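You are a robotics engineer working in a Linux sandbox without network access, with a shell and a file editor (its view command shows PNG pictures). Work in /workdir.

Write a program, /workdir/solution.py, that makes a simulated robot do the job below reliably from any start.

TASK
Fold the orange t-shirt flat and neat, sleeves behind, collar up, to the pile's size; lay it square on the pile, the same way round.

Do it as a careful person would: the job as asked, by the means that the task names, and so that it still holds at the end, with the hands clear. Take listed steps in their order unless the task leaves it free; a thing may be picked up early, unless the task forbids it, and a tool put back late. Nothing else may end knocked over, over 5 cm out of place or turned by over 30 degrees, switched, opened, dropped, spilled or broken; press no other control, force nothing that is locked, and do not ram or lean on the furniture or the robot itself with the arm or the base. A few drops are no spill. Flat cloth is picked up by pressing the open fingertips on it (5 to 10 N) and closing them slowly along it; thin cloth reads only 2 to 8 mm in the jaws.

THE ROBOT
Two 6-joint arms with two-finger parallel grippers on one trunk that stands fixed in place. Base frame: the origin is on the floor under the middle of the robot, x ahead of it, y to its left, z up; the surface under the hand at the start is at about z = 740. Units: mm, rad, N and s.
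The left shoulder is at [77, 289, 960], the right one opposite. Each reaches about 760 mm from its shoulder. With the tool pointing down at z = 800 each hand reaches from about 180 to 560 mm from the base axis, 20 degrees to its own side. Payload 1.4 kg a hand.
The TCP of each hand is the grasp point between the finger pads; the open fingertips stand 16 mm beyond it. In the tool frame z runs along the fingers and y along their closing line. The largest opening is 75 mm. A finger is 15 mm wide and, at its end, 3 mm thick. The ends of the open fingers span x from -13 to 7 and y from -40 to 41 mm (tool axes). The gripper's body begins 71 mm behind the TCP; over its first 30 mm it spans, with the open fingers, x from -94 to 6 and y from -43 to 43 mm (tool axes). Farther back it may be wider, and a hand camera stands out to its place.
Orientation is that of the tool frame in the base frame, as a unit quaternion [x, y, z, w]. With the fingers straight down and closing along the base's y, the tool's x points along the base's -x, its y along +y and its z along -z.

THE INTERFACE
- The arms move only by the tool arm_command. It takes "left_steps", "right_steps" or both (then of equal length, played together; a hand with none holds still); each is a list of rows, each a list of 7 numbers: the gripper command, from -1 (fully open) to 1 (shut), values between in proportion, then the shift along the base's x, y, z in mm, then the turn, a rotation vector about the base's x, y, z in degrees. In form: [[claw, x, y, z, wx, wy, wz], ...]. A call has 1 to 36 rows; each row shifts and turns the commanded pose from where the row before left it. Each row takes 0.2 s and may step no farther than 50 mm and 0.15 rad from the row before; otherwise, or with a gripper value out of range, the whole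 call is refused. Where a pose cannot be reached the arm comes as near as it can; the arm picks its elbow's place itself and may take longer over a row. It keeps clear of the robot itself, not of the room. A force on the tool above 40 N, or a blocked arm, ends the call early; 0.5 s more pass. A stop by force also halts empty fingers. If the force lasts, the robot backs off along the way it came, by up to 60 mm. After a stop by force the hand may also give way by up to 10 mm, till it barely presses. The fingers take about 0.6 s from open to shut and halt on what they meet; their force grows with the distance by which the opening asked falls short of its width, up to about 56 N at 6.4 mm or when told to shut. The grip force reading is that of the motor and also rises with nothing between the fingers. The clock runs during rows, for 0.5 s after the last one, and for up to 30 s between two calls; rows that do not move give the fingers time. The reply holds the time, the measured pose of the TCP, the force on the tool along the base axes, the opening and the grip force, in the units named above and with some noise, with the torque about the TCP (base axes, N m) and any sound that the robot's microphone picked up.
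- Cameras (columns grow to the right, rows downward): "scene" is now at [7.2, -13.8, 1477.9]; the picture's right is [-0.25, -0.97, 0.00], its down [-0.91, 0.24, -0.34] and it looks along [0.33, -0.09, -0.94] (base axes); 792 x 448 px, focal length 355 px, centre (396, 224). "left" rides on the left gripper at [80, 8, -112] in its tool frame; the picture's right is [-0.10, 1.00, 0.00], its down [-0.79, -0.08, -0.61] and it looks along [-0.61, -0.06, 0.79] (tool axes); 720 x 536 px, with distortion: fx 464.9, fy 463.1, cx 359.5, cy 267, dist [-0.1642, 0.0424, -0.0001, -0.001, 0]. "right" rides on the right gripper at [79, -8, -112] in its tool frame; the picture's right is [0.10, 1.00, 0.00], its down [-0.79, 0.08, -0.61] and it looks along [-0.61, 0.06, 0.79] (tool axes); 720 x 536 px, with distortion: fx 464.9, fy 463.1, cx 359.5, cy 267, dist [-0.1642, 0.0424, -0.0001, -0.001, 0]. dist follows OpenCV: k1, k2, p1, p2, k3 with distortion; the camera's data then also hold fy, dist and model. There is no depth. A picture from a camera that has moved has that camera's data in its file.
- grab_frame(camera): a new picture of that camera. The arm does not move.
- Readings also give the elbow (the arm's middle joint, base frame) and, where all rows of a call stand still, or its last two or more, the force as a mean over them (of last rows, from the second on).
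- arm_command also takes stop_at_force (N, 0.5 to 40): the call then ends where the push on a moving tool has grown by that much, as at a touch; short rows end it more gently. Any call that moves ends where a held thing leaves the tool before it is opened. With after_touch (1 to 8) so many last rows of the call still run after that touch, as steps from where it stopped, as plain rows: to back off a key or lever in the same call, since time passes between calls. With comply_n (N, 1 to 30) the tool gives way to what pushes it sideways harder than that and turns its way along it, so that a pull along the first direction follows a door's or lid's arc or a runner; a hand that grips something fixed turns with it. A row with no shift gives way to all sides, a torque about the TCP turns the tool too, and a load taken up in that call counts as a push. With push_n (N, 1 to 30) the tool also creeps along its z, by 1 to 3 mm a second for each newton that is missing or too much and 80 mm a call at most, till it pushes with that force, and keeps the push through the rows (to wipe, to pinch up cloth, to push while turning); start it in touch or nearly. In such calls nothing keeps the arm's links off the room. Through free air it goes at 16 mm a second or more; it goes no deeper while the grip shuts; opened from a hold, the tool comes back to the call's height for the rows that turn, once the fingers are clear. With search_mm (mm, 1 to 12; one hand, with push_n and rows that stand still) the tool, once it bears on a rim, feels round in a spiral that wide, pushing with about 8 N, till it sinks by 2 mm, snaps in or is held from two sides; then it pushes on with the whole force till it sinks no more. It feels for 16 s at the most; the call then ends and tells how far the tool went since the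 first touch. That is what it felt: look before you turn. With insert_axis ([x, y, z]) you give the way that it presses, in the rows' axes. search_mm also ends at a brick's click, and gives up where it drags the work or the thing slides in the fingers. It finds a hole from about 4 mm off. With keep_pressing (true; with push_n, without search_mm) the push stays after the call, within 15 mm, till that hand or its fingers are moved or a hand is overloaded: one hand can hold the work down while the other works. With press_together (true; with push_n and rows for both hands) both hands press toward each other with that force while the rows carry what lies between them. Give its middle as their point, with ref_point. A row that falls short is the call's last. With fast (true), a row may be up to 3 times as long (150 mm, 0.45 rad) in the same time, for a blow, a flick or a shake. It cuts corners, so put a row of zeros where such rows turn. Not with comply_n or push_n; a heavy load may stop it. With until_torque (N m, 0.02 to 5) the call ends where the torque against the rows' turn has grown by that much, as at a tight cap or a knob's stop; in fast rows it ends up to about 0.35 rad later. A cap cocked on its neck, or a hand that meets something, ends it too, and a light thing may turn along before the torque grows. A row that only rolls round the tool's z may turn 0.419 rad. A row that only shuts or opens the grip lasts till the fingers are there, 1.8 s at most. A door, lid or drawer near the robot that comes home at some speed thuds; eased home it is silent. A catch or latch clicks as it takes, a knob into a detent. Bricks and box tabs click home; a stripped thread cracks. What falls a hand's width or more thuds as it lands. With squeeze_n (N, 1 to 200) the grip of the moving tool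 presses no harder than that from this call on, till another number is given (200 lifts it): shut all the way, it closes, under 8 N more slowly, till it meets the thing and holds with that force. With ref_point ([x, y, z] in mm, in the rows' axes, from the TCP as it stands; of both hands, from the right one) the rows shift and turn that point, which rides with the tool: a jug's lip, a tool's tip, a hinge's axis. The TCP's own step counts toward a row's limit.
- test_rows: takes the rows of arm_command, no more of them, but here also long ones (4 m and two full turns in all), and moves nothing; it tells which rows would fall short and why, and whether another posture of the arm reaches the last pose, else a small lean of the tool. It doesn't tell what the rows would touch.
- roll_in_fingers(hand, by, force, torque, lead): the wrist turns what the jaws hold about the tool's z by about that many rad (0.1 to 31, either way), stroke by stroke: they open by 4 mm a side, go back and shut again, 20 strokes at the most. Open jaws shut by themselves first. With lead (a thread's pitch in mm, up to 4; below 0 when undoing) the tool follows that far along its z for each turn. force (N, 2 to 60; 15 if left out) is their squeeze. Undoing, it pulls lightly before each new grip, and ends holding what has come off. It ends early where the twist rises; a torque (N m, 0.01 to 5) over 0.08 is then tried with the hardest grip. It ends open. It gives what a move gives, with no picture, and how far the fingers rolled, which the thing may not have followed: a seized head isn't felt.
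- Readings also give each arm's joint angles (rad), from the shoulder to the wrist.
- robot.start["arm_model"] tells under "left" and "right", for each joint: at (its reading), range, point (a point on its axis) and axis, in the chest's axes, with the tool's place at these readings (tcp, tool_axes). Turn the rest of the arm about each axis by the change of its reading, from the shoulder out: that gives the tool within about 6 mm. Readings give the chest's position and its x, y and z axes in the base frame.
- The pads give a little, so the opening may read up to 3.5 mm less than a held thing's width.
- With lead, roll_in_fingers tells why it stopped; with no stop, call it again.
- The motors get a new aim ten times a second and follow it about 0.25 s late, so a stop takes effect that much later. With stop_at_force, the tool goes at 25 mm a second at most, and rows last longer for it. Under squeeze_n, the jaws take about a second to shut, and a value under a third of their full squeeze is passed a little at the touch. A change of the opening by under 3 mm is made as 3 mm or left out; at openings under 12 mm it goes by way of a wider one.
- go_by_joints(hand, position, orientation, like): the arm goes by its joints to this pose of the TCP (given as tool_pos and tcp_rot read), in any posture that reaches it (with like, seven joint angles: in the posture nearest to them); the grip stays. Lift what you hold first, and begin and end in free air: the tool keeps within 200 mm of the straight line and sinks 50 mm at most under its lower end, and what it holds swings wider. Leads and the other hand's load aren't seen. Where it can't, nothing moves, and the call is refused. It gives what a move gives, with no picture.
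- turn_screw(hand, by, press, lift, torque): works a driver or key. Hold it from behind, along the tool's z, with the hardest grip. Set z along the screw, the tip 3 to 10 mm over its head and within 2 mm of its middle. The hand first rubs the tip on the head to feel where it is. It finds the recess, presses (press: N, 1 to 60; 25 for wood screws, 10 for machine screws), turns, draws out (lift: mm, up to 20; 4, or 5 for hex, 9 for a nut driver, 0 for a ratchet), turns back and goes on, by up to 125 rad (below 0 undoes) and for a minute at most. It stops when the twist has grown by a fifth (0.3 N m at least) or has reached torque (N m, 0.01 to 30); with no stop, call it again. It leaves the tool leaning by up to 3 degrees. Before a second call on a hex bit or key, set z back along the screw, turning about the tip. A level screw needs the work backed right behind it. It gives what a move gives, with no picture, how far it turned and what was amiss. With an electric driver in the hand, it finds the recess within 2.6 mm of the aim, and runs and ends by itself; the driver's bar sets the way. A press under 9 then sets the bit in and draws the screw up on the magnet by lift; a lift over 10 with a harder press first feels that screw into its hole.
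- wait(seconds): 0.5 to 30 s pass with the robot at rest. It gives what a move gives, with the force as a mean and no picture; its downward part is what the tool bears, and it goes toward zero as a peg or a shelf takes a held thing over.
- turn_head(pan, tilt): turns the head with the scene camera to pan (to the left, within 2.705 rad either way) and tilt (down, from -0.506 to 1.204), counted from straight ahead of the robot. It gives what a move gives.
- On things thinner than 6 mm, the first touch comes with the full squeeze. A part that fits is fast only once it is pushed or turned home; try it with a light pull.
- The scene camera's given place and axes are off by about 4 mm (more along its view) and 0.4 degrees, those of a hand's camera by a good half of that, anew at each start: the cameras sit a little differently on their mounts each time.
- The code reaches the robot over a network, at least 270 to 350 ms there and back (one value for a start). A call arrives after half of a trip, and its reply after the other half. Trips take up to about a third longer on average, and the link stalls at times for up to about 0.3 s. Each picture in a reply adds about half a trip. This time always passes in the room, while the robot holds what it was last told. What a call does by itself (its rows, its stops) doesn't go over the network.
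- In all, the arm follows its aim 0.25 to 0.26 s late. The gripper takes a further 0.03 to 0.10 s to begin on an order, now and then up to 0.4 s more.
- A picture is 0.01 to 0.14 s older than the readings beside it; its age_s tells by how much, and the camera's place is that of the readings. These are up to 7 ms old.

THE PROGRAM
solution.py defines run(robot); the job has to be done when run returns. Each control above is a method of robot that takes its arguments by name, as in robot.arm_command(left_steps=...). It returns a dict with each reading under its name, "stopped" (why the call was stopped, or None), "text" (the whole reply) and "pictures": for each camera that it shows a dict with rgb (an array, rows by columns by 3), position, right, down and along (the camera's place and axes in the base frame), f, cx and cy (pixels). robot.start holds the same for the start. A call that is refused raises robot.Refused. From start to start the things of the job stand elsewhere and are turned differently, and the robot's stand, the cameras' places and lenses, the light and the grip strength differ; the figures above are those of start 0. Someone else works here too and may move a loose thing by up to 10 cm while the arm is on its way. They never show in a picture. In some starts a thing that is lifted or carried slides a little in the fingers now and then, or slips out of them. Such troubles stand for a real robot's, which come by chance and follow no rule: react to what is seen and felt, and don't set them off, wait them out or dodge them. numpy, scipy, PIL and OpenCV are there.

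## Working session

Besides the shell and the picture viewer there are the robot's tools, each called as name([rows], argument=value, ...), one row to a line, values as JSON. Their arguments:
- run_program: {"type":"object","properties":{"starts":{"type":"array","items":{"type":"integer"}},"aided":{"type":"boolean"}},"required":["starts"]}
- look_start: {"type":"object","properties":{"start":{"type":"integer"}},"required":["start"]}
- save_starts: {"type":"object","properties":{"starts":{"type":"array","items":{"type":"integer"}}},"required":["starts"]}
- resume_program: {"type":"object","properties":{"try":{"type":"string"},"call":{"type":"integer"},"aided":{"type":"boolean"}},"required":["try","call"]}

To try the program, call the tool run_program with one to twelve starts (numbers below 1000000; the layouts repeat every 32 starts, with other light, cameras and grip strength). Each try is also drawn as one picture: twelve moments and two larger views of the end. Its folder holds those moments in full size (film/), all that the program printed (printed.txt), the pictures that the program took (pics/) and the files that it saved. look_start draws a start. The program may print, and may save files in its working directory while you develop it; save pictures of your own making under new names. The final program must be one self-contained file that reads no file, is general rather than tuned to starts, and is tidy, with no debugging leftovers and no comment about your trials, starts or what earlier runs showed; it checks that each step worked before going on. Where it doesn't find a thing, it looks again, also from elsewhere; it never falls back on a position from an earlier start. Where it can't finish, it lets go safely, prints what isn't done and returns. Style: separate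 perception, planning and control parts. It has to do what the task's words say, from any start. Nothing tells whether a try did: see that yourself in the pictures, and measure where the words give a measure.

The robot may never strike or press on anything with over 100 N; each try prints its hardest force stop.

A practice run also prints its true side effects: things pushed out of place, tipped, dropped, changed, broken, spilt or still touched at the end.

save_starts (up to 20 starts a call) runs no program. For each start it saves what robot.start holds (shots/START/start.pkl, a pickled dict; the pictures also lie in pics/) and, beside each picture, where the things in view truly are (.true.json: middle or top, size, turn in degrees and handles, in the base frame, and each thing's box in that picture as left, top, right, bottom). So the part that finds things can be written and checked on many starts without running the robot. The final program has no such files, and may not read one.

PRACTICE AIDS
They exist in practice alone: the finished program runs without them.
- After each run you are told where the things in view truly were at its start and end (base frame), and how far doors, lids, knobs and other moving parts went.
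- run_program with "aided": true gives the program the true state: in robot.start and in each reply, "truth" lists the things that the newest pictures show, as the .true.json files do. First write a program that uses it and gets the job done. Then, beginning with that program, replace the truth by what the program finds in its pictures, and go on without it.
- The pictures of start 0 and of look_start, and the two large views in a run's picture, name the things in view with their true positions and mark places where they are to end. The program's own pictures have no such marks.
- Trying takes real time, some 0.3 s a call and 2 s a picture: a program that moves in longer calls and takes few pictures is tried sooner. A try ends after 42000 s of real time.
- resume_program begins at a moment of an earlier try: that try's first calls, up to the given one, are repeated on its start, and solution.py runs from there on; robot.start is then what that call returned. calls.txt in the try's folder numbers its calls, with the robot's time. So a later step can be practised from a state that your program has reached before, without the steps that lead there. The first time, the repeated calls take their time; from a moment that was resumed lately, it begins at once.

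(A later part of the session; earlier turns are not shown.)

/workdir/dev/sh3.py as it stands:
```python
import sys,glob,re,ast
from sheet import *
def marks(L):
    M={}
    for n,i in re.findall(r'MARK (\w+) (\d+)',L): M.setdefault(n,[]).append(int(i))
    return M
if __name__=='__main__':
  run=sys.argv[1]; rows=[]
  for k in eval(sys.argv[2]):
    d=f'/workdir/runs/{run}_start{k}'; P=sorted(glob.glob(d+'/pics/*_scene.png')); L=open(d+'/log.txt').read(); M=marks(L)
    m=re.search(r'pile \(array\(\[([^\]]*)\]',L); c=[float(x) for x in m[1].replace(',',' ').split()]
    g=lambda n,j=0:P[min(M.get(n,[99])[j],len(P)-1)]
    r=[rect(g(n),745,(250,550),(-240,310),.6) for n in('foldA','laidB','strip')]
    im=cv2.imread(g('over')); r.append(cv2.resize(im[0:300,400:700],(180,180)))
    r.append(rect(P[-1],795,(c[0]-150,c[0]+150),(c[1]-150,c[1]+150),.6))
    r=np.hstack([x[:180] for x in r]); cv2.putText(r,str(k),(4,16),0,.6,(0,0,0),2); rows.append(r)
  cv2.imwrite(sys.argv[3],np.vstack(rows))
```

```bash
cd /workdir/dev; cat p3_job.py
```

```text
# ---------------------------------------------------------------- planning

SIDE_GRIPS = {"left": 0.825, "right": 0.115}      # along the shirt, as parts of its length
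SIDE_OPENING = 45.0
HALF_OPENING = 72.0


def level_tool(arm, tip, yaw):
    """Fingers down, leaning no more than the reach needs, if possible with both fingertips at one height."""
    tool = pointing_down(yaw)
    leaned = arm.leaned(tip + 15 * UP, tool, tool[:, 1])
    if leaned is None or leaned[2, 2] > -math.cos(math.radians(35)):
        leaned = arm.leaned(tip + 15 * UP, tool)
    return tool if leaned is None else leaned


def work_place(edge, pile):
    """Where the shirt's hem is to lie for folding: collar to the left, on the table, clear of the pile."""
    left_most = max(pile.frame(u, pile.width / 2)[1] for u in (0, pile.length))
    return Frame((max(402.0, edge + 160), max(-185.0, left_most + 62)), 94)


def plan_turn(arms, shirt, goal):
    """Keys that press on two points of the shirt and slide it, flat and taut, to the frame goal."""
    start = shirt.frame
    points, yaws = {}, {}
    for hand, v, x, span, twist in (("left", 0.435, 605, (0.6, 0.7), 45), ("right", -0.315, 262, (0.125, 0.29), 100)):
        u = (x - start(0, v * shirt.width)[0]) / max(start.u[0], 0.5)
        points[hand] = np.array([np.clip(u, span[0] * shirt.length, span[1] * shirt.length), v * shirt.width])
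        yaws[hand] = arms[hand].heading(start(*points[hand])) - twist
    middle = np.mean(list(points.values()), axis=0)
    keys = {hand: [] for hand in HANDS}
    for part in np.linspace(0, 1, 7):
        frame = start.toward(goal, part, shirt.length / 2)
        for hand, point in points.items():
            tip = frame(*(point + 6 * part * (point - middle) / np.linalg.norm(point - middle)))
            tool = pointing_down(yaws[hand] + wrapped(frame.angle - start.angle))
            keys[hand].append(Key(tip - arms[hand].sink(tip, 6.0) * UP, tool, 0.0, 32.0 if part else 11.0))
    return keys


def strip_widths(shirt, pile):
    """Width between the side folds at each hand.

    It is the pile's at the chest. Half way down, the two flaps just overlap, so that one pinch takes them both.
    """
    chest, middle = pile.width + P['chest'], shirt.width / 2 - P['lap']
    slope = (chest - middle) / (SIDE_GRIPS["left"] - 0.48)
    return {hand: middle + slope * (SIDE_GRIPS[hand] - 0.48) for hand in HANDS}


def side_spot(arm, hand, frame, u, v):
    tip = frame(u, v)
    return Key(tip, level_tool(arm, tip, frame.angle - (180 if hand == "left" else 0)), SIDE_OPENING)


def plan_side_fold(frame, side, u, line, tool, top, travel):
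    """Keys that lift the fold line over the shirt till the flap hangs free, and lay it back on the flap."""
    inner = line - SIDE_OPENING / 2 + 2
    over, high = top
    way = ((-4, 22, 40.0), (-0.45 * over, 0.8 * high, 40.0), (-over, high, 40.0),
           (-0.5 * over, 0.5 * high + 4, 30.0), (-10, 20, 30.0), (travel, 10, 30.0))
    return [Key(frame(u, side * (inner + out), height), tool, None, step) for out, height, step in way]


def highest_lift(line, folded, beyond, slack):
    """How far over and up a fold line may go without pulling at the side that is folded already."""
    span = line - SIDE_OPENING / 2 + 2 + folded
    return span + beyond, math.sqrt(span ** 2 - beyond ** 2) - slack


class Laying:
    """Keys that draw the doubled shirt, hanging from the hand, over the pile from its far end."""

    def __init__(self, arm, centre, tool, hanging):
        self.centre, self.hanging = centre, hanging
        self.end = P['end'] - hanging / 2
        yaw = max(centre.angle - 90, arm.heading(centre(self.end, 0)) - 112)
        self.tool = turn(UP, yaw - math.degrees(math.atan2(-tool[0, 1], tool[1, 1]))) @ tool

    def key(self, u, v, height, step, lean=0.0):
        tip = self.centre(u, v, PILE_HEIGHT + height)
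        lean = min(lean, P['lean'], float(np.interp(tip[0], [193, 215, 260, 330], [-22, 0, 0, 45])))
        return Key(tip, turn(-self.centre.v, lean) @ self.tool, None, step)

    def above(self, far):
        return self.key(1.07 * self.hanging, far, self.hanging + 55, 35.0)

    def draw(self, far, near):
        return [self.key(1.02 * self.hanging, far, self.hanging - 5, 25.0),
                self.key(0.26 * self.hanging, (far + near) / 2, 0.51 * self.hanging, 28.0),
                self.key(self.end + 25, near, 35, 25.0, 35)]

    def lift(self, near):
        return [self.key(0.26 * self.hanging, near, 0.61 * self.hanging, 35.0),
                self.key(0.66 * self.hanging, near, self.hanging + 25, 35.0)]

    def set_down(self, pull, near):
        return self.key(self.end + 25 - pull, near, 16, 15.0, 45)


# ---------------------------------------------------------------- the job

class Job:
    def __init__(self, robot):
        self.hands = Hands(robot)
        self.eyes = Eyes(robot)
        self.arms = self.hands.arms
        self.bias = {hand: np.zeros(2) for hand in HANDS}

    def for_hand(self, hand, frame):
        """A frame from the scene view, where this hand finds it."""
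        return Frame(frame.origin[:2] + self.bias[hand], frame.angle)

    def sight(self, spots, outline, height, across=None):
        """Hovers over the spots and renews the hands' biases from the cloth's edge (a straight one: across it)."""
        self.hands.hover(spots, height=25.0)
        for hand in spots:
            bias = hand_bias(self.eyes.picture(hand), height, self.hands.pose(hand)[0], outline, self.bias[hand])
            if bias is not None:
                change = bias - self.bias[hand]
                self.bias[hand] += change if across is None else across * (change @ across)

    def see_pile(self, picture):
        view = View(picture, PILE_HEIGHT - 8)
        pile = find_oblong(view.outline(view.blue), 0)
        log('pile', pile and (pile.frame(pile.length / 2, 0), round(pile.frame.angle, 1), np.round(pile[1:])))  #DEV
        return pile

    def see_shirt(self, view):
        shirt = find_shirt(view)
        log('shirt', shirt and (shirt.frame.origin, round(shirt.frame.angle, 1), round(shirt.length), round(shirt.width)))  #DEV
        if shirt is None:
            raise Unfinished("the shirt is not seen lying spread out")
        return shirt

    def slide(self, keys):
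        spots = {hand: own[0]._replace(tip=np.append(own[0].tip[:2], TABLE_Z)) for hand, own in keys.items()}
        if self.hands.hover(spots):
            self.hands.go(keys)
        self.hands.go({hand: [Key(self.hands.aim[hand].tip * [1, 1, 0] + (TABLE_Z + height) * UP, step=step)
                              for height, step in ((20, 20.0), (95, 45.0))] for hand in keys})
        self.hands.park()

    def fold_side(self, shirt, frame, outline, side, lines, tops, travel):
        corners = {"left": (shirt.length - 35, 72), "right": (32, shirt.width / 2 - 25)}
        self.sight({hand: side_spot(self.arms[hand], hand, self.for_hand(hand, frame), u, side * v)
                    for hand, (u, v) in corners.items()}, outline, 3)
        spots, keys = {}, {}
        for hand in HANDS:
            own, u = self.for_hand(hand, frame), SIDE_GRIPS[hand] * shirt.length
            spots[hand] = side_spot(self.arms[hand], hand, own, u, side * lines[hand])
            keys[hand] = plan_side_fold(own, side, u, lines[hand], spots[hand].tool, tops[hand], travel)
        if not self.hands.pinch(spots, dict.fromkeys(HANDS, -side * P['shift'] * frame.v), 9.0):
            raise Unfinished("the shirt's side could not be pinched up")
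        self.hands.go(keys)
        if side < 0: snap(self, 'laidB')  #DEV
        self.hands.release(HANDS)
        self.hands.park()

    def make_strip(self):
        self.hands.park()
        picture = self.eyes.picture()
        view = View(picture, 2)
        self.pile, self.edge = self.see_pile(picture), view.near_edge()
        shirt, goal = self.see_shirt(view), work_place(self.edge, self.pile)
        for _ in range(3):
            self.slide(plan_turn(self.arms, shirt, goal))
            mark(self, 'rotated')  #DEV
            shirt = self.see_shirt(self.eyes.look(2))
            if abs(shirt.frame.angle - 90) < 12:
                break
        widths = strip_widths(shirt, self.pile)
        lines = {hand: widths[hand] / 2 + extra for hand, extra in zip(HANDS, (6, 2))}
        self.fold_side(shirt, shirt.frame, shirt.frame.placed(shirt.outline), 1, lines, dict(zip(HANDS, P['topA'])),
                       float(np.clip(shirt.frame(0, 70)[0] - self.edge - 25, 22, 32)))
        mark(self, 'foldA')  #DEV
        outline = self.eyes.look(4).free_outline()
        frame, share = follow(shirt.outline[shirt.outline[:, 1] < 50], shirt.frame, outline)
        frame = through_collar(frame, outline, shirt.width, (-1,))
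        own = frame.local(outline)
        edge = fit_line(own[(own[:, 0] > 30) & (own[:, 0] < 0.85 * shirt.length) & (own[:, 1] > 40)])
        folded = {hand: np.polyval(edge, SIDE_GRIPS[hand] * shirt.length) for hand in HANDS}
        lines = {hand: float(np.clip(widths[hand] - folded[hand], widths[hand] / 2 - 12, widths[hand] / 2 + 10))
                 for hand in HANDS}
        tops = {hand: highest_lift(lines[hand], folded[hand], *top) for hand, top in zip(HANDS, P['topB'])}
        log('foldA', frame.origin, round(frame.angle, 1), round(share, 2), np.array([*folded.values()]), 'vB', np.array([*lines.values()]), 'aim', np.array([*widths.values()]))  #DEV
        self.fold_side(shirt, frame, outline, -1, lines, tops, P['drag'])
        mark(self, 'strip')  #DEV

    def pick_up(self):
        hands, arm = self.hands, self.arms["right"]
        picture = self.eyes.picture()
        view = View(picture, 8)
        outline = view.outline(view.orange)
        strip = find_oblong(outline, 90)
        log('oblong', strip and (strip.frame.origin, round(strip.frame.angle, 1), np.round(strip[1:])))  #DEV
        if strip is None or strip.width > 200:
            raise Unfinished("the shirt's sides are not folded")
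        self.pile = self.see_pile(picture)
        u = strip.length / 2 - P['long']
        frame = self.for_hand("right", strip.frame)
        tool = level_tool(arm, frame(u, 0, 2), frame.angle - 90)
        self.sight({"right": Key(frame(u, strip.width / 2 - 35, 8), tool, HALF_OPENING)}, outline, 8, frame.v[:2])
        left, right = (np.polyval(line, u) for line in side_lines(strip.frame, outline, u - 50, u + 50))
        middle, self.fold_width = (left + right) / 2, left - right
        centre = print_centre(view, strip.frame)
        log('half line W %.0f mid %.0f print %.0f' % (left - right, middle, centre))  #DEV
        frame = self.for_hand("right", strip.frame).moved(u, middle + float(np.clip(0.6 * (middle - centre), -5, 5)))
        spot = {"right": Key(frame(0, 0, 2), tool, HALF_OPENING)}
        if not hands.pinch(spot, {"right": np.zeros(3)}, 10.0):
            raise Unfinished("the shirt's middle could not be pinched up")
        log('got', frame.local(hands.pose('right')[0]), hands.width('right'))  #DEV
        if self.fold_width > 168 or hands.width("right") < 5.5:
            tip = frame(0, 0, 14)
            hands.go({"right": [Key(tip, tool, None, 25.0)] + [
                Key(tip + 1.2 * (i % 2) * UP, tool, opening) for i, opening in enumerate((20.0, 40.0, 75.0, 75.0))]})
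            hands.move({"right": hands.stroke("right", spot["right"]._replace(opening=75.0), np.zeros(3), 10.0, 0.0)})
            log('got2', frame.local(hands.pose('right')[0]), hands.width('right'))  #DEV
        hanging = strip.length - u - 33
        u, v = frame.local(hands.pose("right")[0])
        hands.go({"right": [Key(frame(u, v, 40), tool, None, 25.0), Key(frame(u + 15, v, hanging + 95), tool, None, 35.0)]})
        return tool, hanging

    def lay(self, tool, hanging):
        hands = self.hands
        centre = self.pile.frame.moved(self.pile.length / 2, 0)
        laying = Laying(self.arms["right"], self.for_hand("right", centre), tool, hanging)
        far = near = 0.0
        for attempt in range(3):
            hands.go({"right": (laying.lift(near) if attempt else []) + [laying.above(far)]})
            if not attempt: snap(self, 'over')  #DEV
            else: self.eyes.robot.wait(seconds=0.5)
            hands.go({"right": laying.draw(far, near)})
            reach, collar, width, fold = held_state(self, centre, laying.end + 25)
            near -= float(np.clip(fold, -20, 20))
            if abs(collar) < 9 and (attempt or not P['twice']):
                break
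            far -= float(np.clip(collar, -35, 35))
        hands.go({"right": [laying.set_down(float(np.clip(reach - 110, 12, 45)), near)]})
        hands.release(["right"], P['wr'], {"right": np.array([20.0, 0.0, 0.0])})
        hands.park(["right"])
        snap(self, 'end')  #DEV
```

```bash
cd /workdir/dev; cat devhead.py e13.py tail.py; cat rep.sh; cat an8.py; cat fake2.py
```

```text
import time,sys
np.set_printoptions(precision=0, suppress=True, linewidth=200)
LOG=open('log.txt','w'); T0=time.time()
def log(*a): print(*a,file=LOG,flush=True)
def report(s,n):
    L=s.reading; f=sys._getframe(2); names=[]
    while f and len(names)<3:
        if f.f_code.co_name not in('go','move'): names.append(f.f_code.co_name)
        f=f.f_back
    o=f"[{time.time()-T0:.0f}s t={L['time']:.1f}] {'<'.join(names[:2])}({n}) {L['stopped'] or ''}"
    for h in HANDS:
        p,R=s.pose(h)
        o+=f" | {h[0]} {p} e{p-s.aim[h].tip} r{np.degrees(rotvec(R@s.aim[h].tool.T))} F{np.array(L[h+'_ft_force'])} w{L[h+'_width']} g{L[h+'_finger_force']}"
    log(o)
    extra=[l for l in L['text'].split('\n') if not l.startswith(('left_','right_','time','chest','head','left joints','right joints','truth'))]
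    if extra: log('   TEXT',extra)
class Spy:
    def __init__(s,r): s.r=r; s.n=0
    def __getattr__(s,k): return getattr(s.r,k)
    def grab_frame(s,camera):
        o=s.r.grab_frame(camera=camera); T=o.get('truth') or []
        if camera=='scene': s.n+=1
        log('snap',camera,s.n,[{k:t[k] for k in t if k in('own_corners','neck','top_z','centre','yaw')} for t in T if 'white' not in t['name']])
        return o
def mark(j,name): log('MARK',name,j.eyes.robot.n+1)
def snap(j,name): mark(j,name); return j.eyes.picture()
def true_offset(j,view):
    sh=find_shirt(view); t=next((t for t in j.eyes.robot.start.get('truth') or [] if 'orange' in t['name']),None)
    if t is None or sh is None: return
    c=np.array(t['own_corners'])[:,:2]; hem=c[:2].mean(0); d=np.array(t['neck'][:2])-hem; T=Frame(hem,math.degrees(math.atan2(d[1],d[0])))
    log('true offset',sh.frame(sh.length-224,0)-T(226,0))
def held_state(j,Q,s):
    v=View(snap(j,'lay'),PILE_HEIGHT+14); own=Q.local(v.outline(v.orange)); u,w=own.T
    far=np.mean([u[(side*(w-np.median(w))>25)].max() for side in(1,-1)])
    band=w[(u>far-95)&(u<far-45)]; hi,lo=np.percentile(band,[90,10])
    near=w[(u>s+10)&(u<s+55)]; near=np.percentile(near,85)-j.fold_width/2 if len(near)>10 else 0.
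    log('held far %.0f collar mid %.0f W %.0f near mid %.0f'%(far,(hi+lo)/2,hi-lo,near))
    return far,(hi+lo)/2,hi-lo,near
def print_centre(v,frame):
    r,g,b=cv2.split(v.image); inside=np.zeros(r.shape,np.uint8)
    cv2.fillPoly(inside,[v.contour(v.orange,12000)[:,::-1].astype(np.int32)],1)
    white=(cv2.erode(inside,square(9))>0)&(b>0.7*r)
    p=frame.local(View.points(np.argwhere(white)))
    return (np.percentile(p[:,1],3)+np.percentile(p[:,1],97))/2 if len(p)>100 else 0.
D=dict(chest=0,lap=9,end=2,lean=0,shift=20,topA=((205,150),(190,135)),topB=((40,5),(25,10)),drag=15,long=9,twice=False,wr=50.)
B2=dict(topB=((35,12),(20,18)))
VAR={22:dict(),25:dict(),0:dict(B2),2:dict(),5:dict(lean=45),7:dict(B2,lean=45),9:dict(B2),10:dict(twice=True),12:dict(B2,twice=True),14:dict(drag=25),16:dict(B2,drag=25),17:dict(wr=70.)}
P={}
def pick(robot):
    t=next(t for t in robot.start['truth'] if 'blue' in t['name']); c=np.array(t['centre'][:2])
    k=min(PILES,key=lambda k:np.linalg.norm(c-PILES[k])); P.update({**D,**VAR.get(k,{})}); log(k,P)
def run(robot):
    pick(robot); j=Job(Spy(robot))
    try: j.make_strip(); j.lay(*j.pick_up())
    except Unfinished as e: log('UNFINISHED',e); print('unfinished:',e)
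PILES={0: (303, -463), 1: (368, -380), 2: (395, -276), 3: (407, -243), 4: (435, -399), 5: (482, -393), 6: (299, -353), 7: (515, -362), 8: (443, -500), 9: (343, -400), 10: (342, -426), 11: (503, -341), 12: (363, -308), 13: (293, -383), 14: (390, -400), 15: (437, -388), 16: (321, -301), 17: (331, -351), 18: (405, -476), 19: (302, -484), 20: (411, -372), 21: (414, -378), 22: (321, -323), 23: (519, -370), 24: (413, -346), 25: (324, -404), 26: (390, -316), 27: (394, -336), 28: (447, -328), 29: (373, -344), 30: (341, -361), 31: (403, -401)}
# rep.sh RUN starts...
r=$1; shift; python sh4.py "[('$r',k,-1,795) for k in ($(echo $@ | tr ' ' ','),)]" /tmp/s2.png
for k in $@; do L=../runs/${r}_start$k/log.txt; echo "$k A$(grep '^foldA' $L | tail -1| sed 's/^[^]]*\] [-0-9.]* [0-9.]* \[/[/' | tr -d '.') | $(grep '^half line' $L| cut -c11-) | $(grep '^got' $L | tr '\n' ' ') $(grep -E 'EMPTY|UNFIN|!!!' $L | sort | uniq -c| head -3 | tr '\n' ' ') $(grep '^snap' $L | tail -1 | grep -o "top_z': [0-9]*" | cut -c9-) |$(grep '^held' $L | sed 's/held far//; s/collar mid/c/; s/near mid/n/' | tr '\n' ';')"; done
import sys,re,ast,glob
exec(open('t_see.py').read().split("if __name__")[0])
from sh3 import marks
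from sheet import rect
run=sys.argv[1]; rows=[]
for k in eval(sys.argv[2]):
    d=f'/workdir/runs/{run}_start{k}'; L=open(d+'/log.txt').read(); M=marks(L); Pp=sorted(glob.glob(d+'/pics/*_scene.png'))
    out=f'{k:2d}'; ims=[]
    for name in('foldA','strip'):
        i=M[name][-1]; t=ast.literal_eval(re.search(rf'snap scene {i} (.*)',L)[1])[0]; c=np.array(t['own_corners']); 
        v=View(load(Pp[i]),6); o=v.outline(v.orange)
        if name=='foldA':
            m=re.findall(r'\nfoldA \[([^\]]*)\] ([-0-9.]*)',L)[-1]; F=Frame([float(x) for x in m[0].split()],float(m[1]))
        own=F.local(o); e=[[np.median(own[(abs(own[:,0]-u)<12)&(s*own[:,1]>20),1]) for u in(50,210,363)] for s in(1,-1)]
        out+=f" | A{np.array(e[0]).round()} "+(f"B{-np.array(e[1]).round()} " if name=='strip' else '')+f"hem{F.local(c[:2])[:,1].round()} slv{F.local(c[[3,2]])[:,1].round()} n{F.local(np.array(t['neck']))[1]:.0f}"
        ims.append(rect(Pp[i],745,(270,530),(F.origin[1]-30,F.origin[1]+470),.6)[:156,:300])
    print(out.replace('.','')); im=np.hstack(ims); cv2.putText(im,str(k),(4,16),0,.6,(0,0,0),2); rows.append(im)
while len(rows)%2: rows.append(rows[0]*0)
cv2.imwrite('/tmp/a.png',np.vstack([np.hstack(rows[i:i+2]) for i in range(0,len(rows),2)]))
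# replay pictures of run 014 against the kinematic stand-in
import sys,glob,os
from fake import *
sys.path.insert(0,'/workdir'); import solution as S
from sh3 import marks
class F2(Fake):
    def grab_frame(s,camera):
        d=f'/workdir/runs/017_start{s.n}/pics/'
        s.pic=(sorted(glob.glob(d+'*_scene.png'))[marks(open(d+'../log.txt').read()).get(M[0],[1])[0]] if camera=='scene' else sorted(glob.glob(d+'*_right.png'))[1])[:-4]
        return Fake.grab_frame(s,camera)
M=[None]
def mark(j,name): M[0]=name; S.log('MARK',name)
S.mark=mark
for n in sys.argv[1:]:
    M[0]=None; f=F2(int(n)); S.log('== start',n); S.run(f); print(n,'time',round(f.st['time']))
```

```bash
cd /workdir/dev; bash rep.sh 018 22 25 32 34 37 39 41 42 44 46 48 49; python an8.py 018 "[22,25,32,34,37,39,42,44,46,48]"; cat sh4.py; cat ../runs/018_start44/log.txt | cut -c1-260 | head -70
```

```text
22 A[91 79] vB [79 62] aim [170 141] | W 142 mid 0 print -3 | got [ 6. -6.] 8.1   822 | 127 c -7 W 170 n -21;
25 A[96 66] vB [74 75] aim [170 141] | W 155 mid 0 print -9 | got [ 9. -4.] 8.8   820 | 121 c -7 W 165 n -20;
32 A[79 58] vB [90 81] aim [169 141] | W 145 mid 5 print -11 | got [10. -0.] 8.0   837 | 127 c 16 W 206 n 4; 127 c 4 W 205 n -4;
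34 A[86 77] vB [87 65] aim [172 142] | W 144 mid 0 print -4 | got [ 7. -5.] 8.2   822 | 130 c 6 W 172 n -11;
37 A[95 78] vB [76 68] aim [172 147] | W 156 mid -0 print -5 | got [11. -5.] 8.4   831 | 145 c -5 W 161 n -2;
39 A[93 56] vB [78 80] aim [171 139] | W 147 mid 1 print -7 | got [ 8. -3.] 7.7   825 | 126 c -2 W 165 n -5;
41 A[80 65] vB [89 72] aim [169 138] | W 170 mid 1 print -2 | got [ 9. -1.] 6.8 got2 [11. -4.] 4.3   853 | 108 c 26 W 137 n -7;
42 A[88 79] vB [82 63] aim [171 143] | W 143 mid 1 print -1 | got [ 4. -2.] 9.0   821 | 125 c -17 W 154 n -20; 121 c 3 W 151 n -3;
44 A[93 67] vB [81 74] aim [175 141] | W 164 mid 1 print -2 | got [13. -5.] 9.0   819 | 133 c -3 W 162 n 0; 134 c -2 W 162 n 0;
46 A[85 66] vB [89 77] aim [174 143] | W 162 mid 0 print -6 | got [14. -3.] 8.0   820 | 125 c 34 W 117 n 5; 119 c 23 W 107 n -3; 68 c 34 W 85 n -3;
48 A[89 74] vB [79 70] aim [168 144] | W 166 mid 0 print -12 | got [12. -5.] 8.2   828 | 129 c 8 W 162 n -1;
49 A[86 68] vB [86 73] aim [173 142] | W 157 mid 0 print -4 | got [12. -3.] 7.2   848 |
22 | A[74 87 90] hem[  13 -155] slv[ -45 -245] n-0 | A[59 60 66] B[69 81 97] hem[-27  27] slv[-80  13] n-5
25 | A[67 83 92] hem[  -5 -173] slv[ -48 -260] n-7 | A[69 67 72] B[95 89 88] hem[ -4 -34] slv[-87  15] n-16
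32 | A[56 70 78] hem[ -36 -167] slv[ -65 -254] n-0 | A[44 67 79] B[ 89  77 100] hem[-47 -20] slv[-70  13] n-10
34 | A[77 85 82] hem[  14 -152] slv[ -46 -241] n9 | A[63 63 68] B[ 71  83 104] hem[-18  29] slv[-79  14] n-6
37 | A[76 90 91] hem[   6 -160] slv[ -42 -246] n1 | A[65 67 73] B[90 90 93] hem[-16   5] slv[-16 -18] n-13
39 | A[57 77 94] hem[ -22 -164] slv[ -37 -250] n-3 | A[42 54 71] B[101  94  97] hem[-36 -25] slv[-78   4] n-13
42 | A[80 85 88] hem[   9 -159] slv[ -58 -249] n-0 | A[60 65 68] B[70 81 98] hem[-38  21] slv[-92  15] n-14
44 | A[66 84 89] hem[   5 -166] slv[ -56 -257] n-3 | A[70 68 63] B[ 94  98 105] hem[  3 -20] slv[-96  18] n-17
46 | A[65 79 84] hem[ -10 -166] slv[ -62 -255] n-3 | A[61 60 65] B[100 102 115] hem[ -9 -17] slv[-86  18] n-30
48 | A[75 84 87] hem[   5 -161] slv[ -51 -251] n1 | A[68 71 69] B[ 93  97 104] hem[ -3 -14] slv[ 14 -59] n-30
# end views in the pile's true frame, with the pile's true rectangle
import sys,glob,re,json,math,numpy as np,cv2
from sh3 import marks
def pile_truth(k):
    T=json.load(open(glob.glob(f'/workdir/shots/{k%32}/pics/*scene*.true.json')[0]))['things']; b=[t for t in T if 'blue' in t['name']][0]
    return np.array(b['centre'][:2]),b['yaw']+90
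def prect(png,c,ang,z,s=1.,r=150):
    C=json.load(open(png[:-4]+'.json')); im=cv2.imread(png); a=math.radians(ang)
    U,V=np.meshgrid(np.arange(r,-r,-1/s),np.arange(r-20,-r+20,-1/s),indexing='ij')
    X=c[0]+U*math.cos(a)-V*math.sin(a); Y=c[1]+U*math.sin(a)+V*math.cos(a)
    d=np.stack([X,Y,np.full_like(X,z)],-1)-C['position']; w=d@np.array(C['along'])
    o=cv2.remap(im,(C['cx']+C['f']*(d@np.array(C['right']))/w).astype('f4'),(C['cy']+C['f']*(d@np.array(C['down']))/w).astype('f4'),cv2.INTER_CUBIC)
    cv2.rectangle(o,(int((r-20-94.5)*s),int((r-114.5)*s)),(int((r-20+94.5)*s),int((r+114.5)*s)),(255,255,0),1)
    return o
if __name__=='__main__':
    ims=[]
    for run,k,i,z in eval(sys.argv[1]):
        P=sorted(glob.glob(f'/workdir/runs/{run}_start{k}/pics/*_scene.png')); c,a=pile_truth(k)
        o=prect(P[i],c,a,z,1.2); cv2.putText(o,f'{run}:{k}',(4,16),0,.6,(0,0,0),2); ims.append(o)
    while len(ims)%4: ims.append(ims[0]*0)
    cv2.imwrite(sys.argv[2],np.vstack([np.hstack(ims[i:i+4]) for i in range(0,len(ims),4)]))
12 {'chest': 0, 'lap': 9, 'end': 2, 'lean': 0, 'shift': 20, 'topA': ((205, 150), (190, 135)), 'topB': ((35, 12), (20, 18)), 'drag': 15, 'long': 9, 'twice': True, 'wr': 50.0}
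[12s t=4.8] park<make_strip(12)  | l [282. 492. 900.] e[ 2.  2. -0.] r[0. 0. 0.] F[6. 2. 1.] w74.9 g0.0 | r [ 214. -489.  946.] e[-1.  1. -4.] r[ 0.  1. -0.] F[-4.  2. -4.] w74.9 g0.0
snap scene 1 [{'centre': [482.0, 161.0, 742.0], 'top_z': 748.0, 'own_corners': [[276.0, 358.0, 742.0], [230.0, 28.0, 742.0], [561.0, -105.0, 743.0], [630.0, 395.0, 743.0]], 'neck': [683.0, 133.0, 742.0]}, {'centre': [363.0, -308.0, 771.0], 'yaw': -102.0}]
pile (array([ 358., -308.,  740.]), -10.8, array([218., 175.,   3.,   5.]))
shirt (array([249., 199., 740.]), np.float64(-7.5), 454, 336)
[31s t=11.5] hover<slide(26)  | l [582. 304. 764.] e[-0.  2.  4.] r[-0. -0. -0.] F[-2.  0.  1.] w0.0 g42.9 | r [292.  89. 768.] e[1. 2. 8.] r[ 1. -1.  0.] F[1. 1. 2.] w0.0 g42.7
[213s t=16.8] slide<make_strip(22)  | l [255. 162. 742.] e[25. -8.  9.] r[-2. -4.  0.] F[3. 2. 9.] w0.0 g43.1 | r [506. -80. 743.] e[-2.  0. 21.] r[ 0.  0. -1.] F[-14.  -6.   8.] w0.0 g42.5
[260s t=18.4] slide<make_strip(4)  | l [228. 173. 831.] e[-1.  2. -4.] r[ 0.  0. -0.] F[-1.  1. -3.] w0.0 g43.2 | r [506. -81. 825.] e[ -3.  -1. -10.] r[-0.  1. -0.] F[-1.  0. -3.] w0.0 g43.4
[279s t=23.6] park<slide(21)  | l [282. 490. 899.] e[ 2.  0. -1.] r[0. 1. 0.] F[4. 2. 1.] w0.0 g43.4 | r [ 214. -490.  948.] e[-1.  0. -2.] r[-0.  0. -0.] F[-0.  0. -1.] w0.0 g43.1
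MARK rotated 2
snap scene 2 [{'centre': [405.0, 85.0, 743.0], 'top_z': 756.0, 'own_corners': [[229.0, -130.0, 742.0], [558.0, -149.0, 742.0], [661.0, 190.0, 742.0], [160.0, 196.0, 732.0]], 'neck': [410.0, 281.0, 742.0]}, {'centre': [363.0, -308.0, 771.0], 'yaw': -102.0}]
shirt (array([ 394., -137.,  740.]), np.float64(88.3), 442, 335)
[289s t=27.2] hover<sight(11)  | l [337. 270. 769.] e[ 3. -2.  4.] r[-1. -0.  0.] F[0. 1. 2.] w44.9 g0.0 | r [254. -98. 769.] e[1. 3. 4.] r[ 1. -0. -1.] F[0. 0. 4.] w44.9 g0.1
snap left 2 [{'centre': [405.0, 85.0, 743.0], 'top_z': 756.0, 'own_corners': [[229.0, -130.0, 742.0], [558.0, -149.0, 742.0], [661.0, 190.0, 742.0], [160.0, 196.0, 732.0]], 'neck': [410.0, 281.0, 742.0]}, {'centre': [363.0, -308.0, 771.0], 'yaw': -102.0}]
bias [  1. -10.  -2.] 0.97
snap right 2 [{'centre': [405.0, 85.0, 743.0], 'top_z': 756.0, 'own_corners': [[229.0, -130.0, 742.0], [558.0, -149.0, 742.0], [661.0, 190.0, 742.0], [160.0, 196.0, 732.0]], 'neck': [410.0, 281.0, 742.0]}, {'centre': [363.0, -308.0, 771.0], 'yaw': -102.0}]
bias [ 0.  9. -2.] 1.0
[298s t=29.7] hover<pinch(3)  | l [318. 216. 764.] e[ 4. -4.  4.] r[-1. -0.  0.] F[-0. -0.  2.] w44.9 g0.0 | r [322. -74. 762.] e[-2.  1.  2.] r[ 0. -0. -0.] F[-0. -0.  2.] w44.9 g0.1
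[403s t=33.2] pinch<fold_side(13)  | l [327. 224. 739.] e[-4.  2. 12.] r[1. 1. 0.] F[-6.  0. 12.] w3.1 g55.8 | r [339. -74. 742.] e[-5.  2. 19.] r[-0.  0. -0.] F[-6. -1. 11.] w3.1 g47.8
[569s t=37.8] fold_side<make_strip(19)  | l [305. 220. 749.] e[ 3. -0. -1.] r[-0. -0. -0.] F[ 5. -0. -1.] w3.1 g55.7 | r [315. -74. 748.] e[ 3.  0. -2.] r[ 0. -0.  0.] F[ 5.  4. -1.] w3.1 g48.0
[619s t=40.1] release<fold_side(7)  | l [300. 223. 846.] e[-2.  3. -4.] r[ 0.  1. -0.] F[-2.  2. -4.] w30.0 g0.1 | r [311. -79. 842.] e[-1. -4. -8.] r[-1.  0.  0.] F[ 0.  0. -4.] w30.0 g0.0
[628s t=43.5] park<fold_side(13)  | l [281. 491. 898.] e[ 1.  1. -2.] r[0. 1. 0.] F[-1. -1. -2.] w30.0 g0.0 | r [ 215. -491.  948.] e[-0. -1. -2.] r[-0. -0.  1.] F[-2.  2. -2.] w30.0 g0.1
MARK foldA 3
snap scene 3 [{'centre': [414.0, 87.0, 745.0], 'top_z': 769.0, 'own_corners': [[370.0, -138.0, 742.0], [541.0, -147.0, 742.0], [635.0, 199.0, 742.0], [434.0, 203.0, 741.0]], 'neck': [382.0, 285.0, 742.0]}, {'centre': [363.0, -308.0, 771.0], 'yaw': -102.0}]
foldA [ 375. -136.  740.] 89.5 1.0 [93. 67.] vB [81. 74.] aim [175. 141.]
[640s t=47.5] hover<sight(13)  | l [456. 260. 772.] e[ 4. -0.  7.] r[-0. -1.  0.] F[1. 0. 2.] w45.2 g0.1 | r [520. -98. 772.] e[ 2. -1.  7.] r[ 0. -1. -0.] F[3. 1. 2.] w45.2 g0.1
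snap left 3 [{'centre': [414.0, 87.0, 745.0], 'top_z': 769.0, 'own_corners': [[370.0, -138.0, 742.0], [541.0, -147.0, 742.0], [635.0, 199.0, 742.0], [434.0, 203.0, 741.0]], 'neck': [382.0, 285.0, 742.0]}, {'centre': [363.0, -308.0, 771.0], 'yaw': -102.0}]
bias [  4. -10.  -0.] 1.0
snap right 3 [{'centre': [414.0, 87.0, 745.0], 'top_z': 769.0, 'own_corners': [[370.0, -138.0, 742.0], [541.0, -147.0, 742.0], [635.0, 199.0, 742.0], [434.0, 203.0, 741.0]], 'neck': [382.0, 285.0, 742.0]}, {'centre': [363.0, -308.0, 771.0], 'yaw': -102.0}]
bias [ 5.  5. -2.] 1.0
[650s t=50.1] hover<pinch(3)  | l [467. 218. 765.] e[ 3. -0.  5.] r[-0. -0. -0.] F[-2.  1.  2.] w45.2 g0.0 | r [457. -80. 763.] e[2. 1. 3.] r[ 0. -0.  0.] F[5. 3. 0.] w45.2 g0.1
[751s t=53.6] pinch<fold_side(13)  | l [465. 218. 739.] e[22.  0. 21.] r[ 1. -4. -0.] F[-1.  0.  9.] w3.9 g56.5 | r [462. -77. 742.] e[28.  4. 27.] r[ 1. -6.  0.] F[ 1. -1. 11.] w3.1 g55.8
[904s t=57.8] fold_side<make_strip(17)  | l [458. 217. 752.] e[-0. -1.  2.] r[-0. -0.  0.] F[-8.  3.  2.] w3.9 g56.0 | r [449. -80. 753.] e[0. 1. 3.] r[ 0. -1. -0.] F[-10.  -6.   1.] w3.1 g56.4
MARK laidB 4
snap scene 4 [{'centre': [394.0, 88.0, 749.0], 'top_z': 771.0, 'own_corners': [[372.0, -141.0, 742.0], [395.0, -138.0, 742.0], [361.0, 222.0, 745.0], [474.0, 197.0, 742.0]], 'neck': [401.0, 275.0, 742.0]}, {'centre': [363.0, -308.0, 771.0], 'yaw': -102.0}]
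[984s t=60.6] release<fold_side(7)  | l [456. 218. 841.] e[-2. -0. -9.] r[ 1.  1. -0.] F[-1.  1. -2.] w30.0 g0.0 | r [446. -84. 840.] e[ -4.  -3. -10.] r[-1.  1. -0.] F[-5. -2. -3.] w30.0 g0.2
[993s t=64.0] park<fold_side(13)  | l [282. 491. 898.] e[ 2.  1. -2.] r[ 0. -0.  0.] F[ 1. -1. -1.] w30.0 g0.1 | r [ 215. -491.  948.] e[-0. -1. -2.] r[-0. -0.  0.] F[-3.  4. -2.] w30.0 g0.1
MARK strip 5
snap scene 5 [{'centre': [393.0, 88.0, 748.0], 'top_z': 767.0, 'own_corners': [[372.0, -141.0, 742.0], [395.0, -139.0, 742.0], [360.0, 222.0, 745.0], [474.0, 197.0, 742.0]], 'neck': [396.0, 278.0, 742.0]}, {'centre': [363.0, -308.0, 771.0], 'yaw': -102.0}]
oblong (array([ 385., -138.,  740.]), 88.2, array([436., 164.,  -0.,   6.]))
pile (array([ 358., -308.,  740.]), -10.9, array([218., 174.,   3.,   5.]))
[1011s t=70.7] hover<sight(26)  | l [282. 491. 898.] e[ 2.  1. -2.] r[ 0. -0.  0.] F[ 2.  1. -0.] w30.0 g0.0 | r [351.  79. 781.] e[3. 1. 8.] r[ 1. -1.  0.] F[2. 2. 2.] w72.2 g0.0
snap right 5 [{'centre': [393.0, 88.0, 748.0], 'top_z': 767.0, 'own_corners': [[372.0, -141.0, 742.0], [395.0, -139.0, 742.0], [360.0, 222.0, 745.0], [474.0, 197.0, 742.0]], 'neck': [396.0, 278.0, 742.0]}, {'centre': [363.0, -308.0, 771.0], 'yaw': -102.0}]
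bias [ 1. -7. -1.] 0.96
half line W 164 mid 1 print -2
[1017s t=72.5] hover<pinch(2)  | l [282. 491. 898.] e[ 2.  1. -2.] r[ 0. -0.  0.] F[ 3.  1. -1.] w30.0 g0.0 | r [389.  78. 767.] e[-1.  1.  5.] r[ 0. -1. -0.] F[-4. -3.  1.] w72.2 g0.0
[1176s t=76.7] pinch<pick_up(17)  | l [282. 491. 898.] e[ 2.  1. -2.] r[0. 0. 0.] F[3. 1. 1.] w30.0 g0.1 | r [396.  89. 747.] e[ 5. 13. 34.] r[ 3. -1.  0.] F[-2. -2.  9.] w9.0 g16.6
got [13. -5.] 9.0
[1351s t=79.9] pick_up<run(11)  | l [281. 491. 898.] e[ 1.  1. -2.] r[0. 0. 0.] F[2. 1. 0.] w30.0 g0.1 | r [ 399.  100. 1016.] e[  2.  -4. -13.] r[-2.  1. -0.] F[-6. -8. -6.] w8.6 g15.5
[1527s t=83.5] lay<run(14)  | l [281. 491. 898.] e[ 1.  1. -2.] r[0. 0. 0.] F[ 2.  1. -0.] w30.0 g0.2 | r [ 562. -341. 1030.] e[-1.  1. -2.] r[-0.  0.  0.] F[-13.   2.  -8.] w7.8 g12.0
MARK over 6
snap scene 6 [{'centre': [556.0, -337.0, 945.0], 'top_z': 1053.0, 'own_corners': [[528.0, -327.0, 842.0], [519.0, -339.0, 844.0], [581.0, -303.0, 899.0], [549.0, -315.0, 895.0]], 'neck': [575.0, -341.0, 834.0]}, {'centre': [363.0, -308.0, 771.0], 'yaw': -102.0
[1759s t=88.1] lay<run(16)  | l [281. 491. 898.] e[ 1.  1. -2.] r[0. 0. 0.] F[ 2.  1. -0.] w30.0 g0.1 | r [ 296. -292.  816.] e[ 5. -3. -1.] r[ 0. -0.  0.] F[ 5. -1. -0.] w7.8 g12.3
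MARK lay 7
snap scene 7 [{'centre': [366.0, -309.0, 800.0], 'top_z': 844.0, 'own_corners': [[457.0, -322.0, 792.0], [452.0, -351.0, 791.0], [422.0, -283.0, 800.0], [418.0, -304.0, 790.0]], 'neck': [475.0, -333.0, 786.0]}, {'centre': [363.0, -308.0, 771.0], 'yaw': -102.0}
held far 133 collar mid -3 W 162 near mid 0
[1930s t=91.9] lay<run(12)  | l [281. 491. 898.] e[ 1.  1. -2.] r[0. 0. 0.] F[ 2.  0. -0.] w30.0 g0.0 | r [ 562. -340. 1028.] e[-3. -0. -3.] r[-0.  1. -0.] F[-12.   2.  -8.] w7.8 g11.4
[2056s t=97.3] lay<run(16)  | l [281. 491. 898.] e[ 1.  1. -2.] r[0. 0. 0.] F[3. 1. 0.] w30.0 g0.1 | r [ 297. -292.  815.] e[ 6. -2. -2.] r[ 0. -0. -0.] F[ 6. -1. -1.] w7.8 g12.1
MARK lay 8
snap scene 8 [{'centre': [367.0, -308.0, 799.0], 'top_z': 843.0, 'own_corners': [[457.0, -323.0, 792.0], [455.0, -350.0, 790.0], [422.0, -279.0, 798.0], [419.0, -305.0, 790.0]], 'neck': [477.0, -332.0, 785.0]}, {'centre': [363.0, -308.0, 771.0], 'yaw': -102.0}
held far 134 collar mid -2 W 162 near mid 0
[2115s t=99.3] lay<run(3)  | l [281. 491. 898.] e[ 1.  1. -2.] r[0. 0. 0.] F[ 2.  1. -0.] w30.0 g0.0 | r [ 280. -288.  799.] e[13. -3.  1.] r[ 0. -2. -0.] F[ 5. -2.  2.] w8.2 g13.2
[2157s t=101.6] release<lay(7)  | l [281. 491. 898.] e[ 1.  1. -2.] r[0. 0. 0.] F[ 2.  0. -0.] w30.0 g0.0 | r [ 285. -287.  891.] e[-2. -2. -7.] r[ 0.  1. -0.] F[-2. -2. -3.] w50.3 g0.1
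[2167s t=106.0] park<lay(17)  | l [281. 491. 898.] e[ 1.  1. -2.] r[0. 0. 0.] F[2. 1. 0.] w30.0 g0.1 | r [ 219. -494.  949.] e[ 4. -4. -1.] r[-0. -0. -0.] F[ 3. -3.  2.] w50.3 g0.0
MARK end 9
snap scene 9 [{'centre': [354.0, -306.0, 795.0], 'top_z': 819.0, 'own_corners': [[450.0, -322.0, 792.0], [446.0, -349.0, 790.0], [410.0, -276.0, 796.0], [408.0, -304.0, 790.0]], 'neck': [466.0, -330.0, 785.0]}, {'centre': [363.0, -308.0, 771.0], 'yaw': -102.0}
```

View /tmp/s2.png

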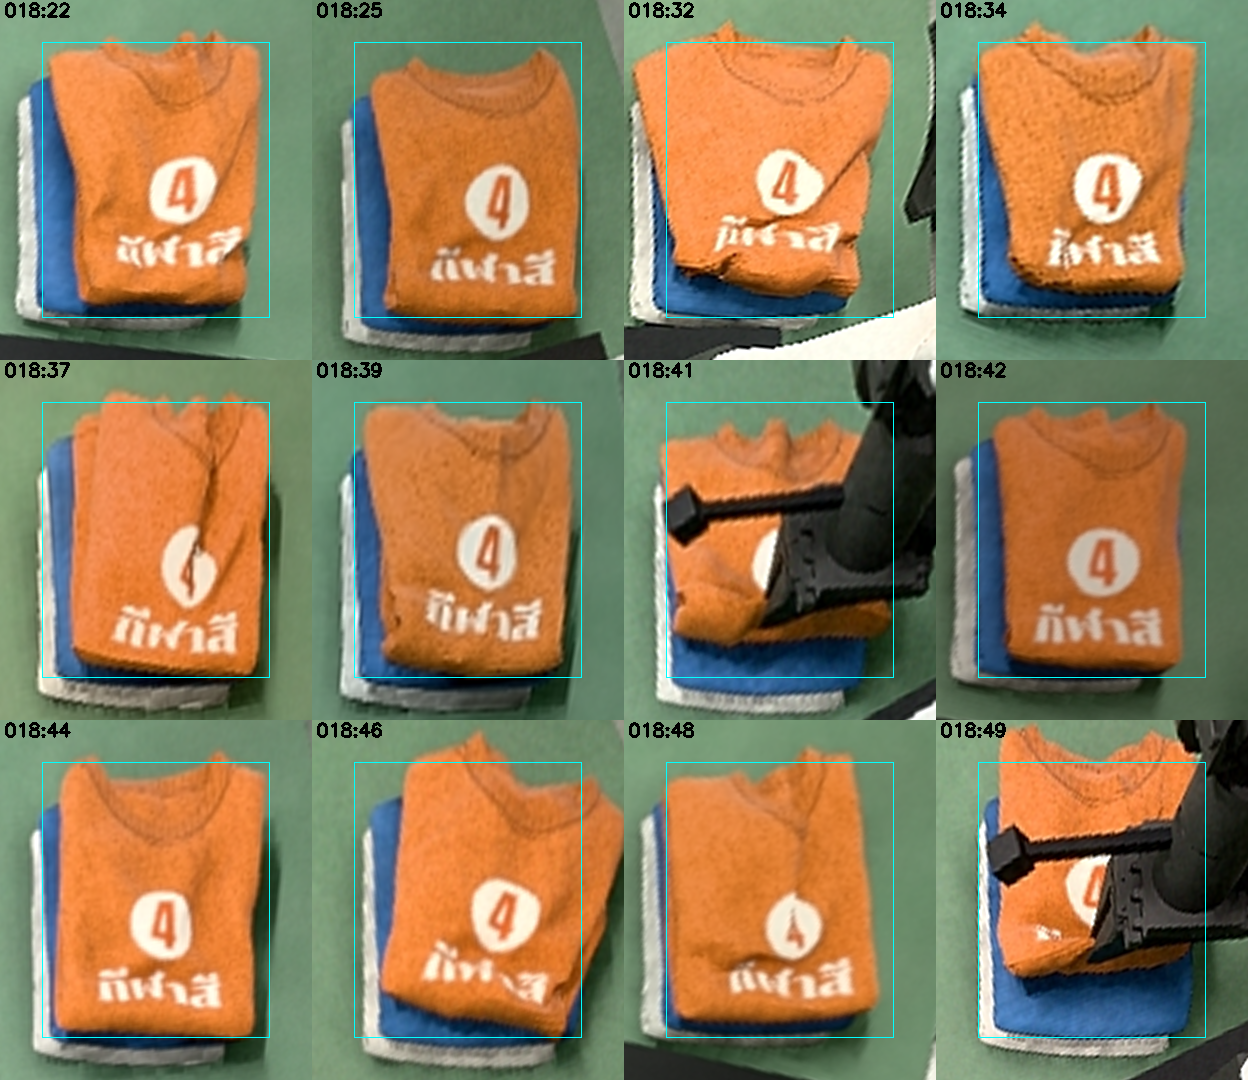

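```bash
cd /workdir/dev; ls ../runs | grep -E '^01[5-8]' | tr '\n' ' '; echo; python an8.py 018 "[41,49]"; S=$(ls ../runs | grep '^017' | sed 's/017_start//' | sort -n | tr '\n' ' '); python an8.py 017 "[$(echo $S | tr ' ' ',')]"; bash rep.sh 017 $S
```

```text
015_start1 015_start11 015_start13 015_start19 015_start22 015_start24 015_start25 015_start29 015_start3 015_start4 015_start6 015_start8 016_start1 016_start11 016_start13 016_start19 016_start22 016_start24 016_start25 016_start29 016_start3 016_start4 016_start6 016_start8 017_start1 017_start11 017_start13 017_start19 017_start22 017_start24 017_start25 017_start29 017_start3 017_start4 017_start6 017_start8 018_start22 018_start25 018_start32 018_start34 018_start37 018_start39 018_start41 018_start42 018_start44 018_start46 018_start48 018_start49 
41 | A[63 75 80] hem[   3 -168] slv[ -66 -253] n-1 | A[81 81 80] B[93 88 98] hem[ 10 -19] slv[-14 -17] n-4
49 | A[68 77 86] hem[   7 -160] slv[ -51 -250] n3 | A[69 63 62] B[ 91  95 102] hem[ 5 -9] slv[-91  17] n-9
 1 | A[78 87 90] hem[  22 -157] slv[ -43 -247] n7 | A[78 81 84] B[100 101 106] hem[ 18 -31] slv[-63  47] n-4
 3 | A[86 86 89] hem[  28 -163] slv[ -51 -250] n3 | A[71 71 81] B[ 99  96 104] hem[ 11 -16] slv[-71  40] n-5
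 4 | A[82 88 97] hem[  20 -173] slv[ -50 -262] n-8 | A[75 75 78] B[103  99  98] hem[  2 -53] slv[-72  21] n-23
 6 | A[81 85 88] hem[  17 -177] slv[ -61 -264] n-10 | A[71 72 76] B[ 89  87 100] hem[-11 -23] slv[-88  34] n-14
 8 | A[77 85 86] hem[  35 -167] slv[ -52 -256] n-3 | A[67 73 78] B[101 103 112] hem[  3 -38] slv[-67  28] n-10
11 | A[84 87 82] hem[  33 -150] slv[ -31 -239] n9 | A[62 63 60] B[ 74  83 104] hem[-8 25] slv[-41  39] n14
13 | A[71 81 94] hem[  10 -165] slv[ -48 -254] n-1 | A[57 67 78] B[104  92  90] hem[-27 -47] slv[-74  14] n18
19 | A[77 85 89] hem[  20 -165] slv[ -58 -254] n-2 | A[61 58 57] B[ 91  88 105] hem[-18 -13] slv[-112   20] n-18
22 | A[88 89 87] hem[  39 -163] slv[ -46 -250] n2 | A[65 88 76] B[ 21 139  99] hem[  14 -154] slv[-65   3] n-7
24 | A[72 80 85] hem[   1 -173] slv[ -64 -258] n-7 | A[54 54 69] B[ 90  90 111] hem[-36 -24] slv[-101   26] n-18
25 | A[79 89 97] hem[  21 -174] slv[ -42 -258] n-7 | A[93 97 82] B[105 116  31] hem[ 35 -59] slv[ -23 -142] n-36
29 | A[82 89 92] hem[  19 -146] slv[ -50 -234] n4 | A[67 67 65] B[76 80 93] hem[-7 26] slv[-30  26] n-5
1 A[89 78] vB [89 82] | W 180 mid 1 print 0 | got 12 -4 w 4.2   827 | 248 c 25 W 158 n 22; 249 c -5 W 166 n 0; 229 c -5 W 168 n 2;
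3 A[88 85] vB [90 75] | W 167 mid 1 print 1 | got 11 -14 w 6.3   822 | 263 c 37 W 188 n 1; 250 c 21 W 196 n -22; 256 c 16 W 185 n -15; 230 c 27 W 182 n 6;
4 A[94 81] vB [84 79] | W 173 mid -0 print -6 | got 10 -5 w 4.3   817 | 244 c 11 W 191 n -3; 242 c 10 W 192 n -1; 243 c 7 W 194 n -1; 230 c 10 W 192 n -0;
6 A[89 81] vB [84 67] | W 159 mid 1 print 2 | got 12 -3 w 6.9   817 | 234 c 24 W 167 n 23; 232 c -2 W 168 n -1; 231 c -3 W 167 n 2;
8 A[87 79] vB [91 81] | W 175 mid -0 print -6 | got 3 -4 w 4.5   831 | 263 c 15 W 224 n -21; 257 c 20 W 244 n -6; 253 c 8 W 238 n -3; 233 c 13 W 246 n -11;
11 A[81 88] vB [92 64] | W 145 mid 1 print 8 | got 9 -6 w 8.1   817 | 240 c 22 W 187 n 16; 245 c 6 W 188 n 1; 233 c 7 W 188 n -0;
13 A[92 70] vB [81 78] | W 158 mid 1 print -5 | got 5 -2 w 7.5   826 | 245 c -0 W 167 n -3; 225 c -1 W 168 n 0;
19 A[89 78] vB [84 70] | W 148 mid 1 print 5 | got 11 -6 w 8.0   821 | 249 c 15 W 176 n 16; 249 c -2 W 178 n 1; 232 c -3 W 178 n -31;
22 A[88 88] vB [85 64] | W 217 mid -7 print 31 | got 6 -6 w 5.2        1 EMPTY ['right']  829 | 304 c 35 W 212 n -73; 298 c 10 W 183 n -61; 299 c 8 W 166 n -48; 276 c 15 W 173 n 0;
24 A[86 72] vB [87 76] | W 146 mid -0 print 4 | got 3 -5 w 7.2   824 | 241 c 18 W 178 n 1; 242 c 12 W 178 n -3; 242 c 6 W 174 n -2; 231 c 7 W 174 n -2;
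25 A[99 77] vB [79 83] | W 218 mid -6 print 13 | got 3 -7 w 7.9        1 EMPTY ['left']  835 | 232 c 31 W 240 n -27; 246 c 28 W 241 n -13; 242 c 49 W 178 n -10; 236 c 37 W 209 n 4;
29 A[92 82] vB [81 66] | W 147 mid 1 print 3 | got 7 -2 w 7.6   819 | 242 c 6 W 167 n -1; 232 c 5 W 167 n 1;
```

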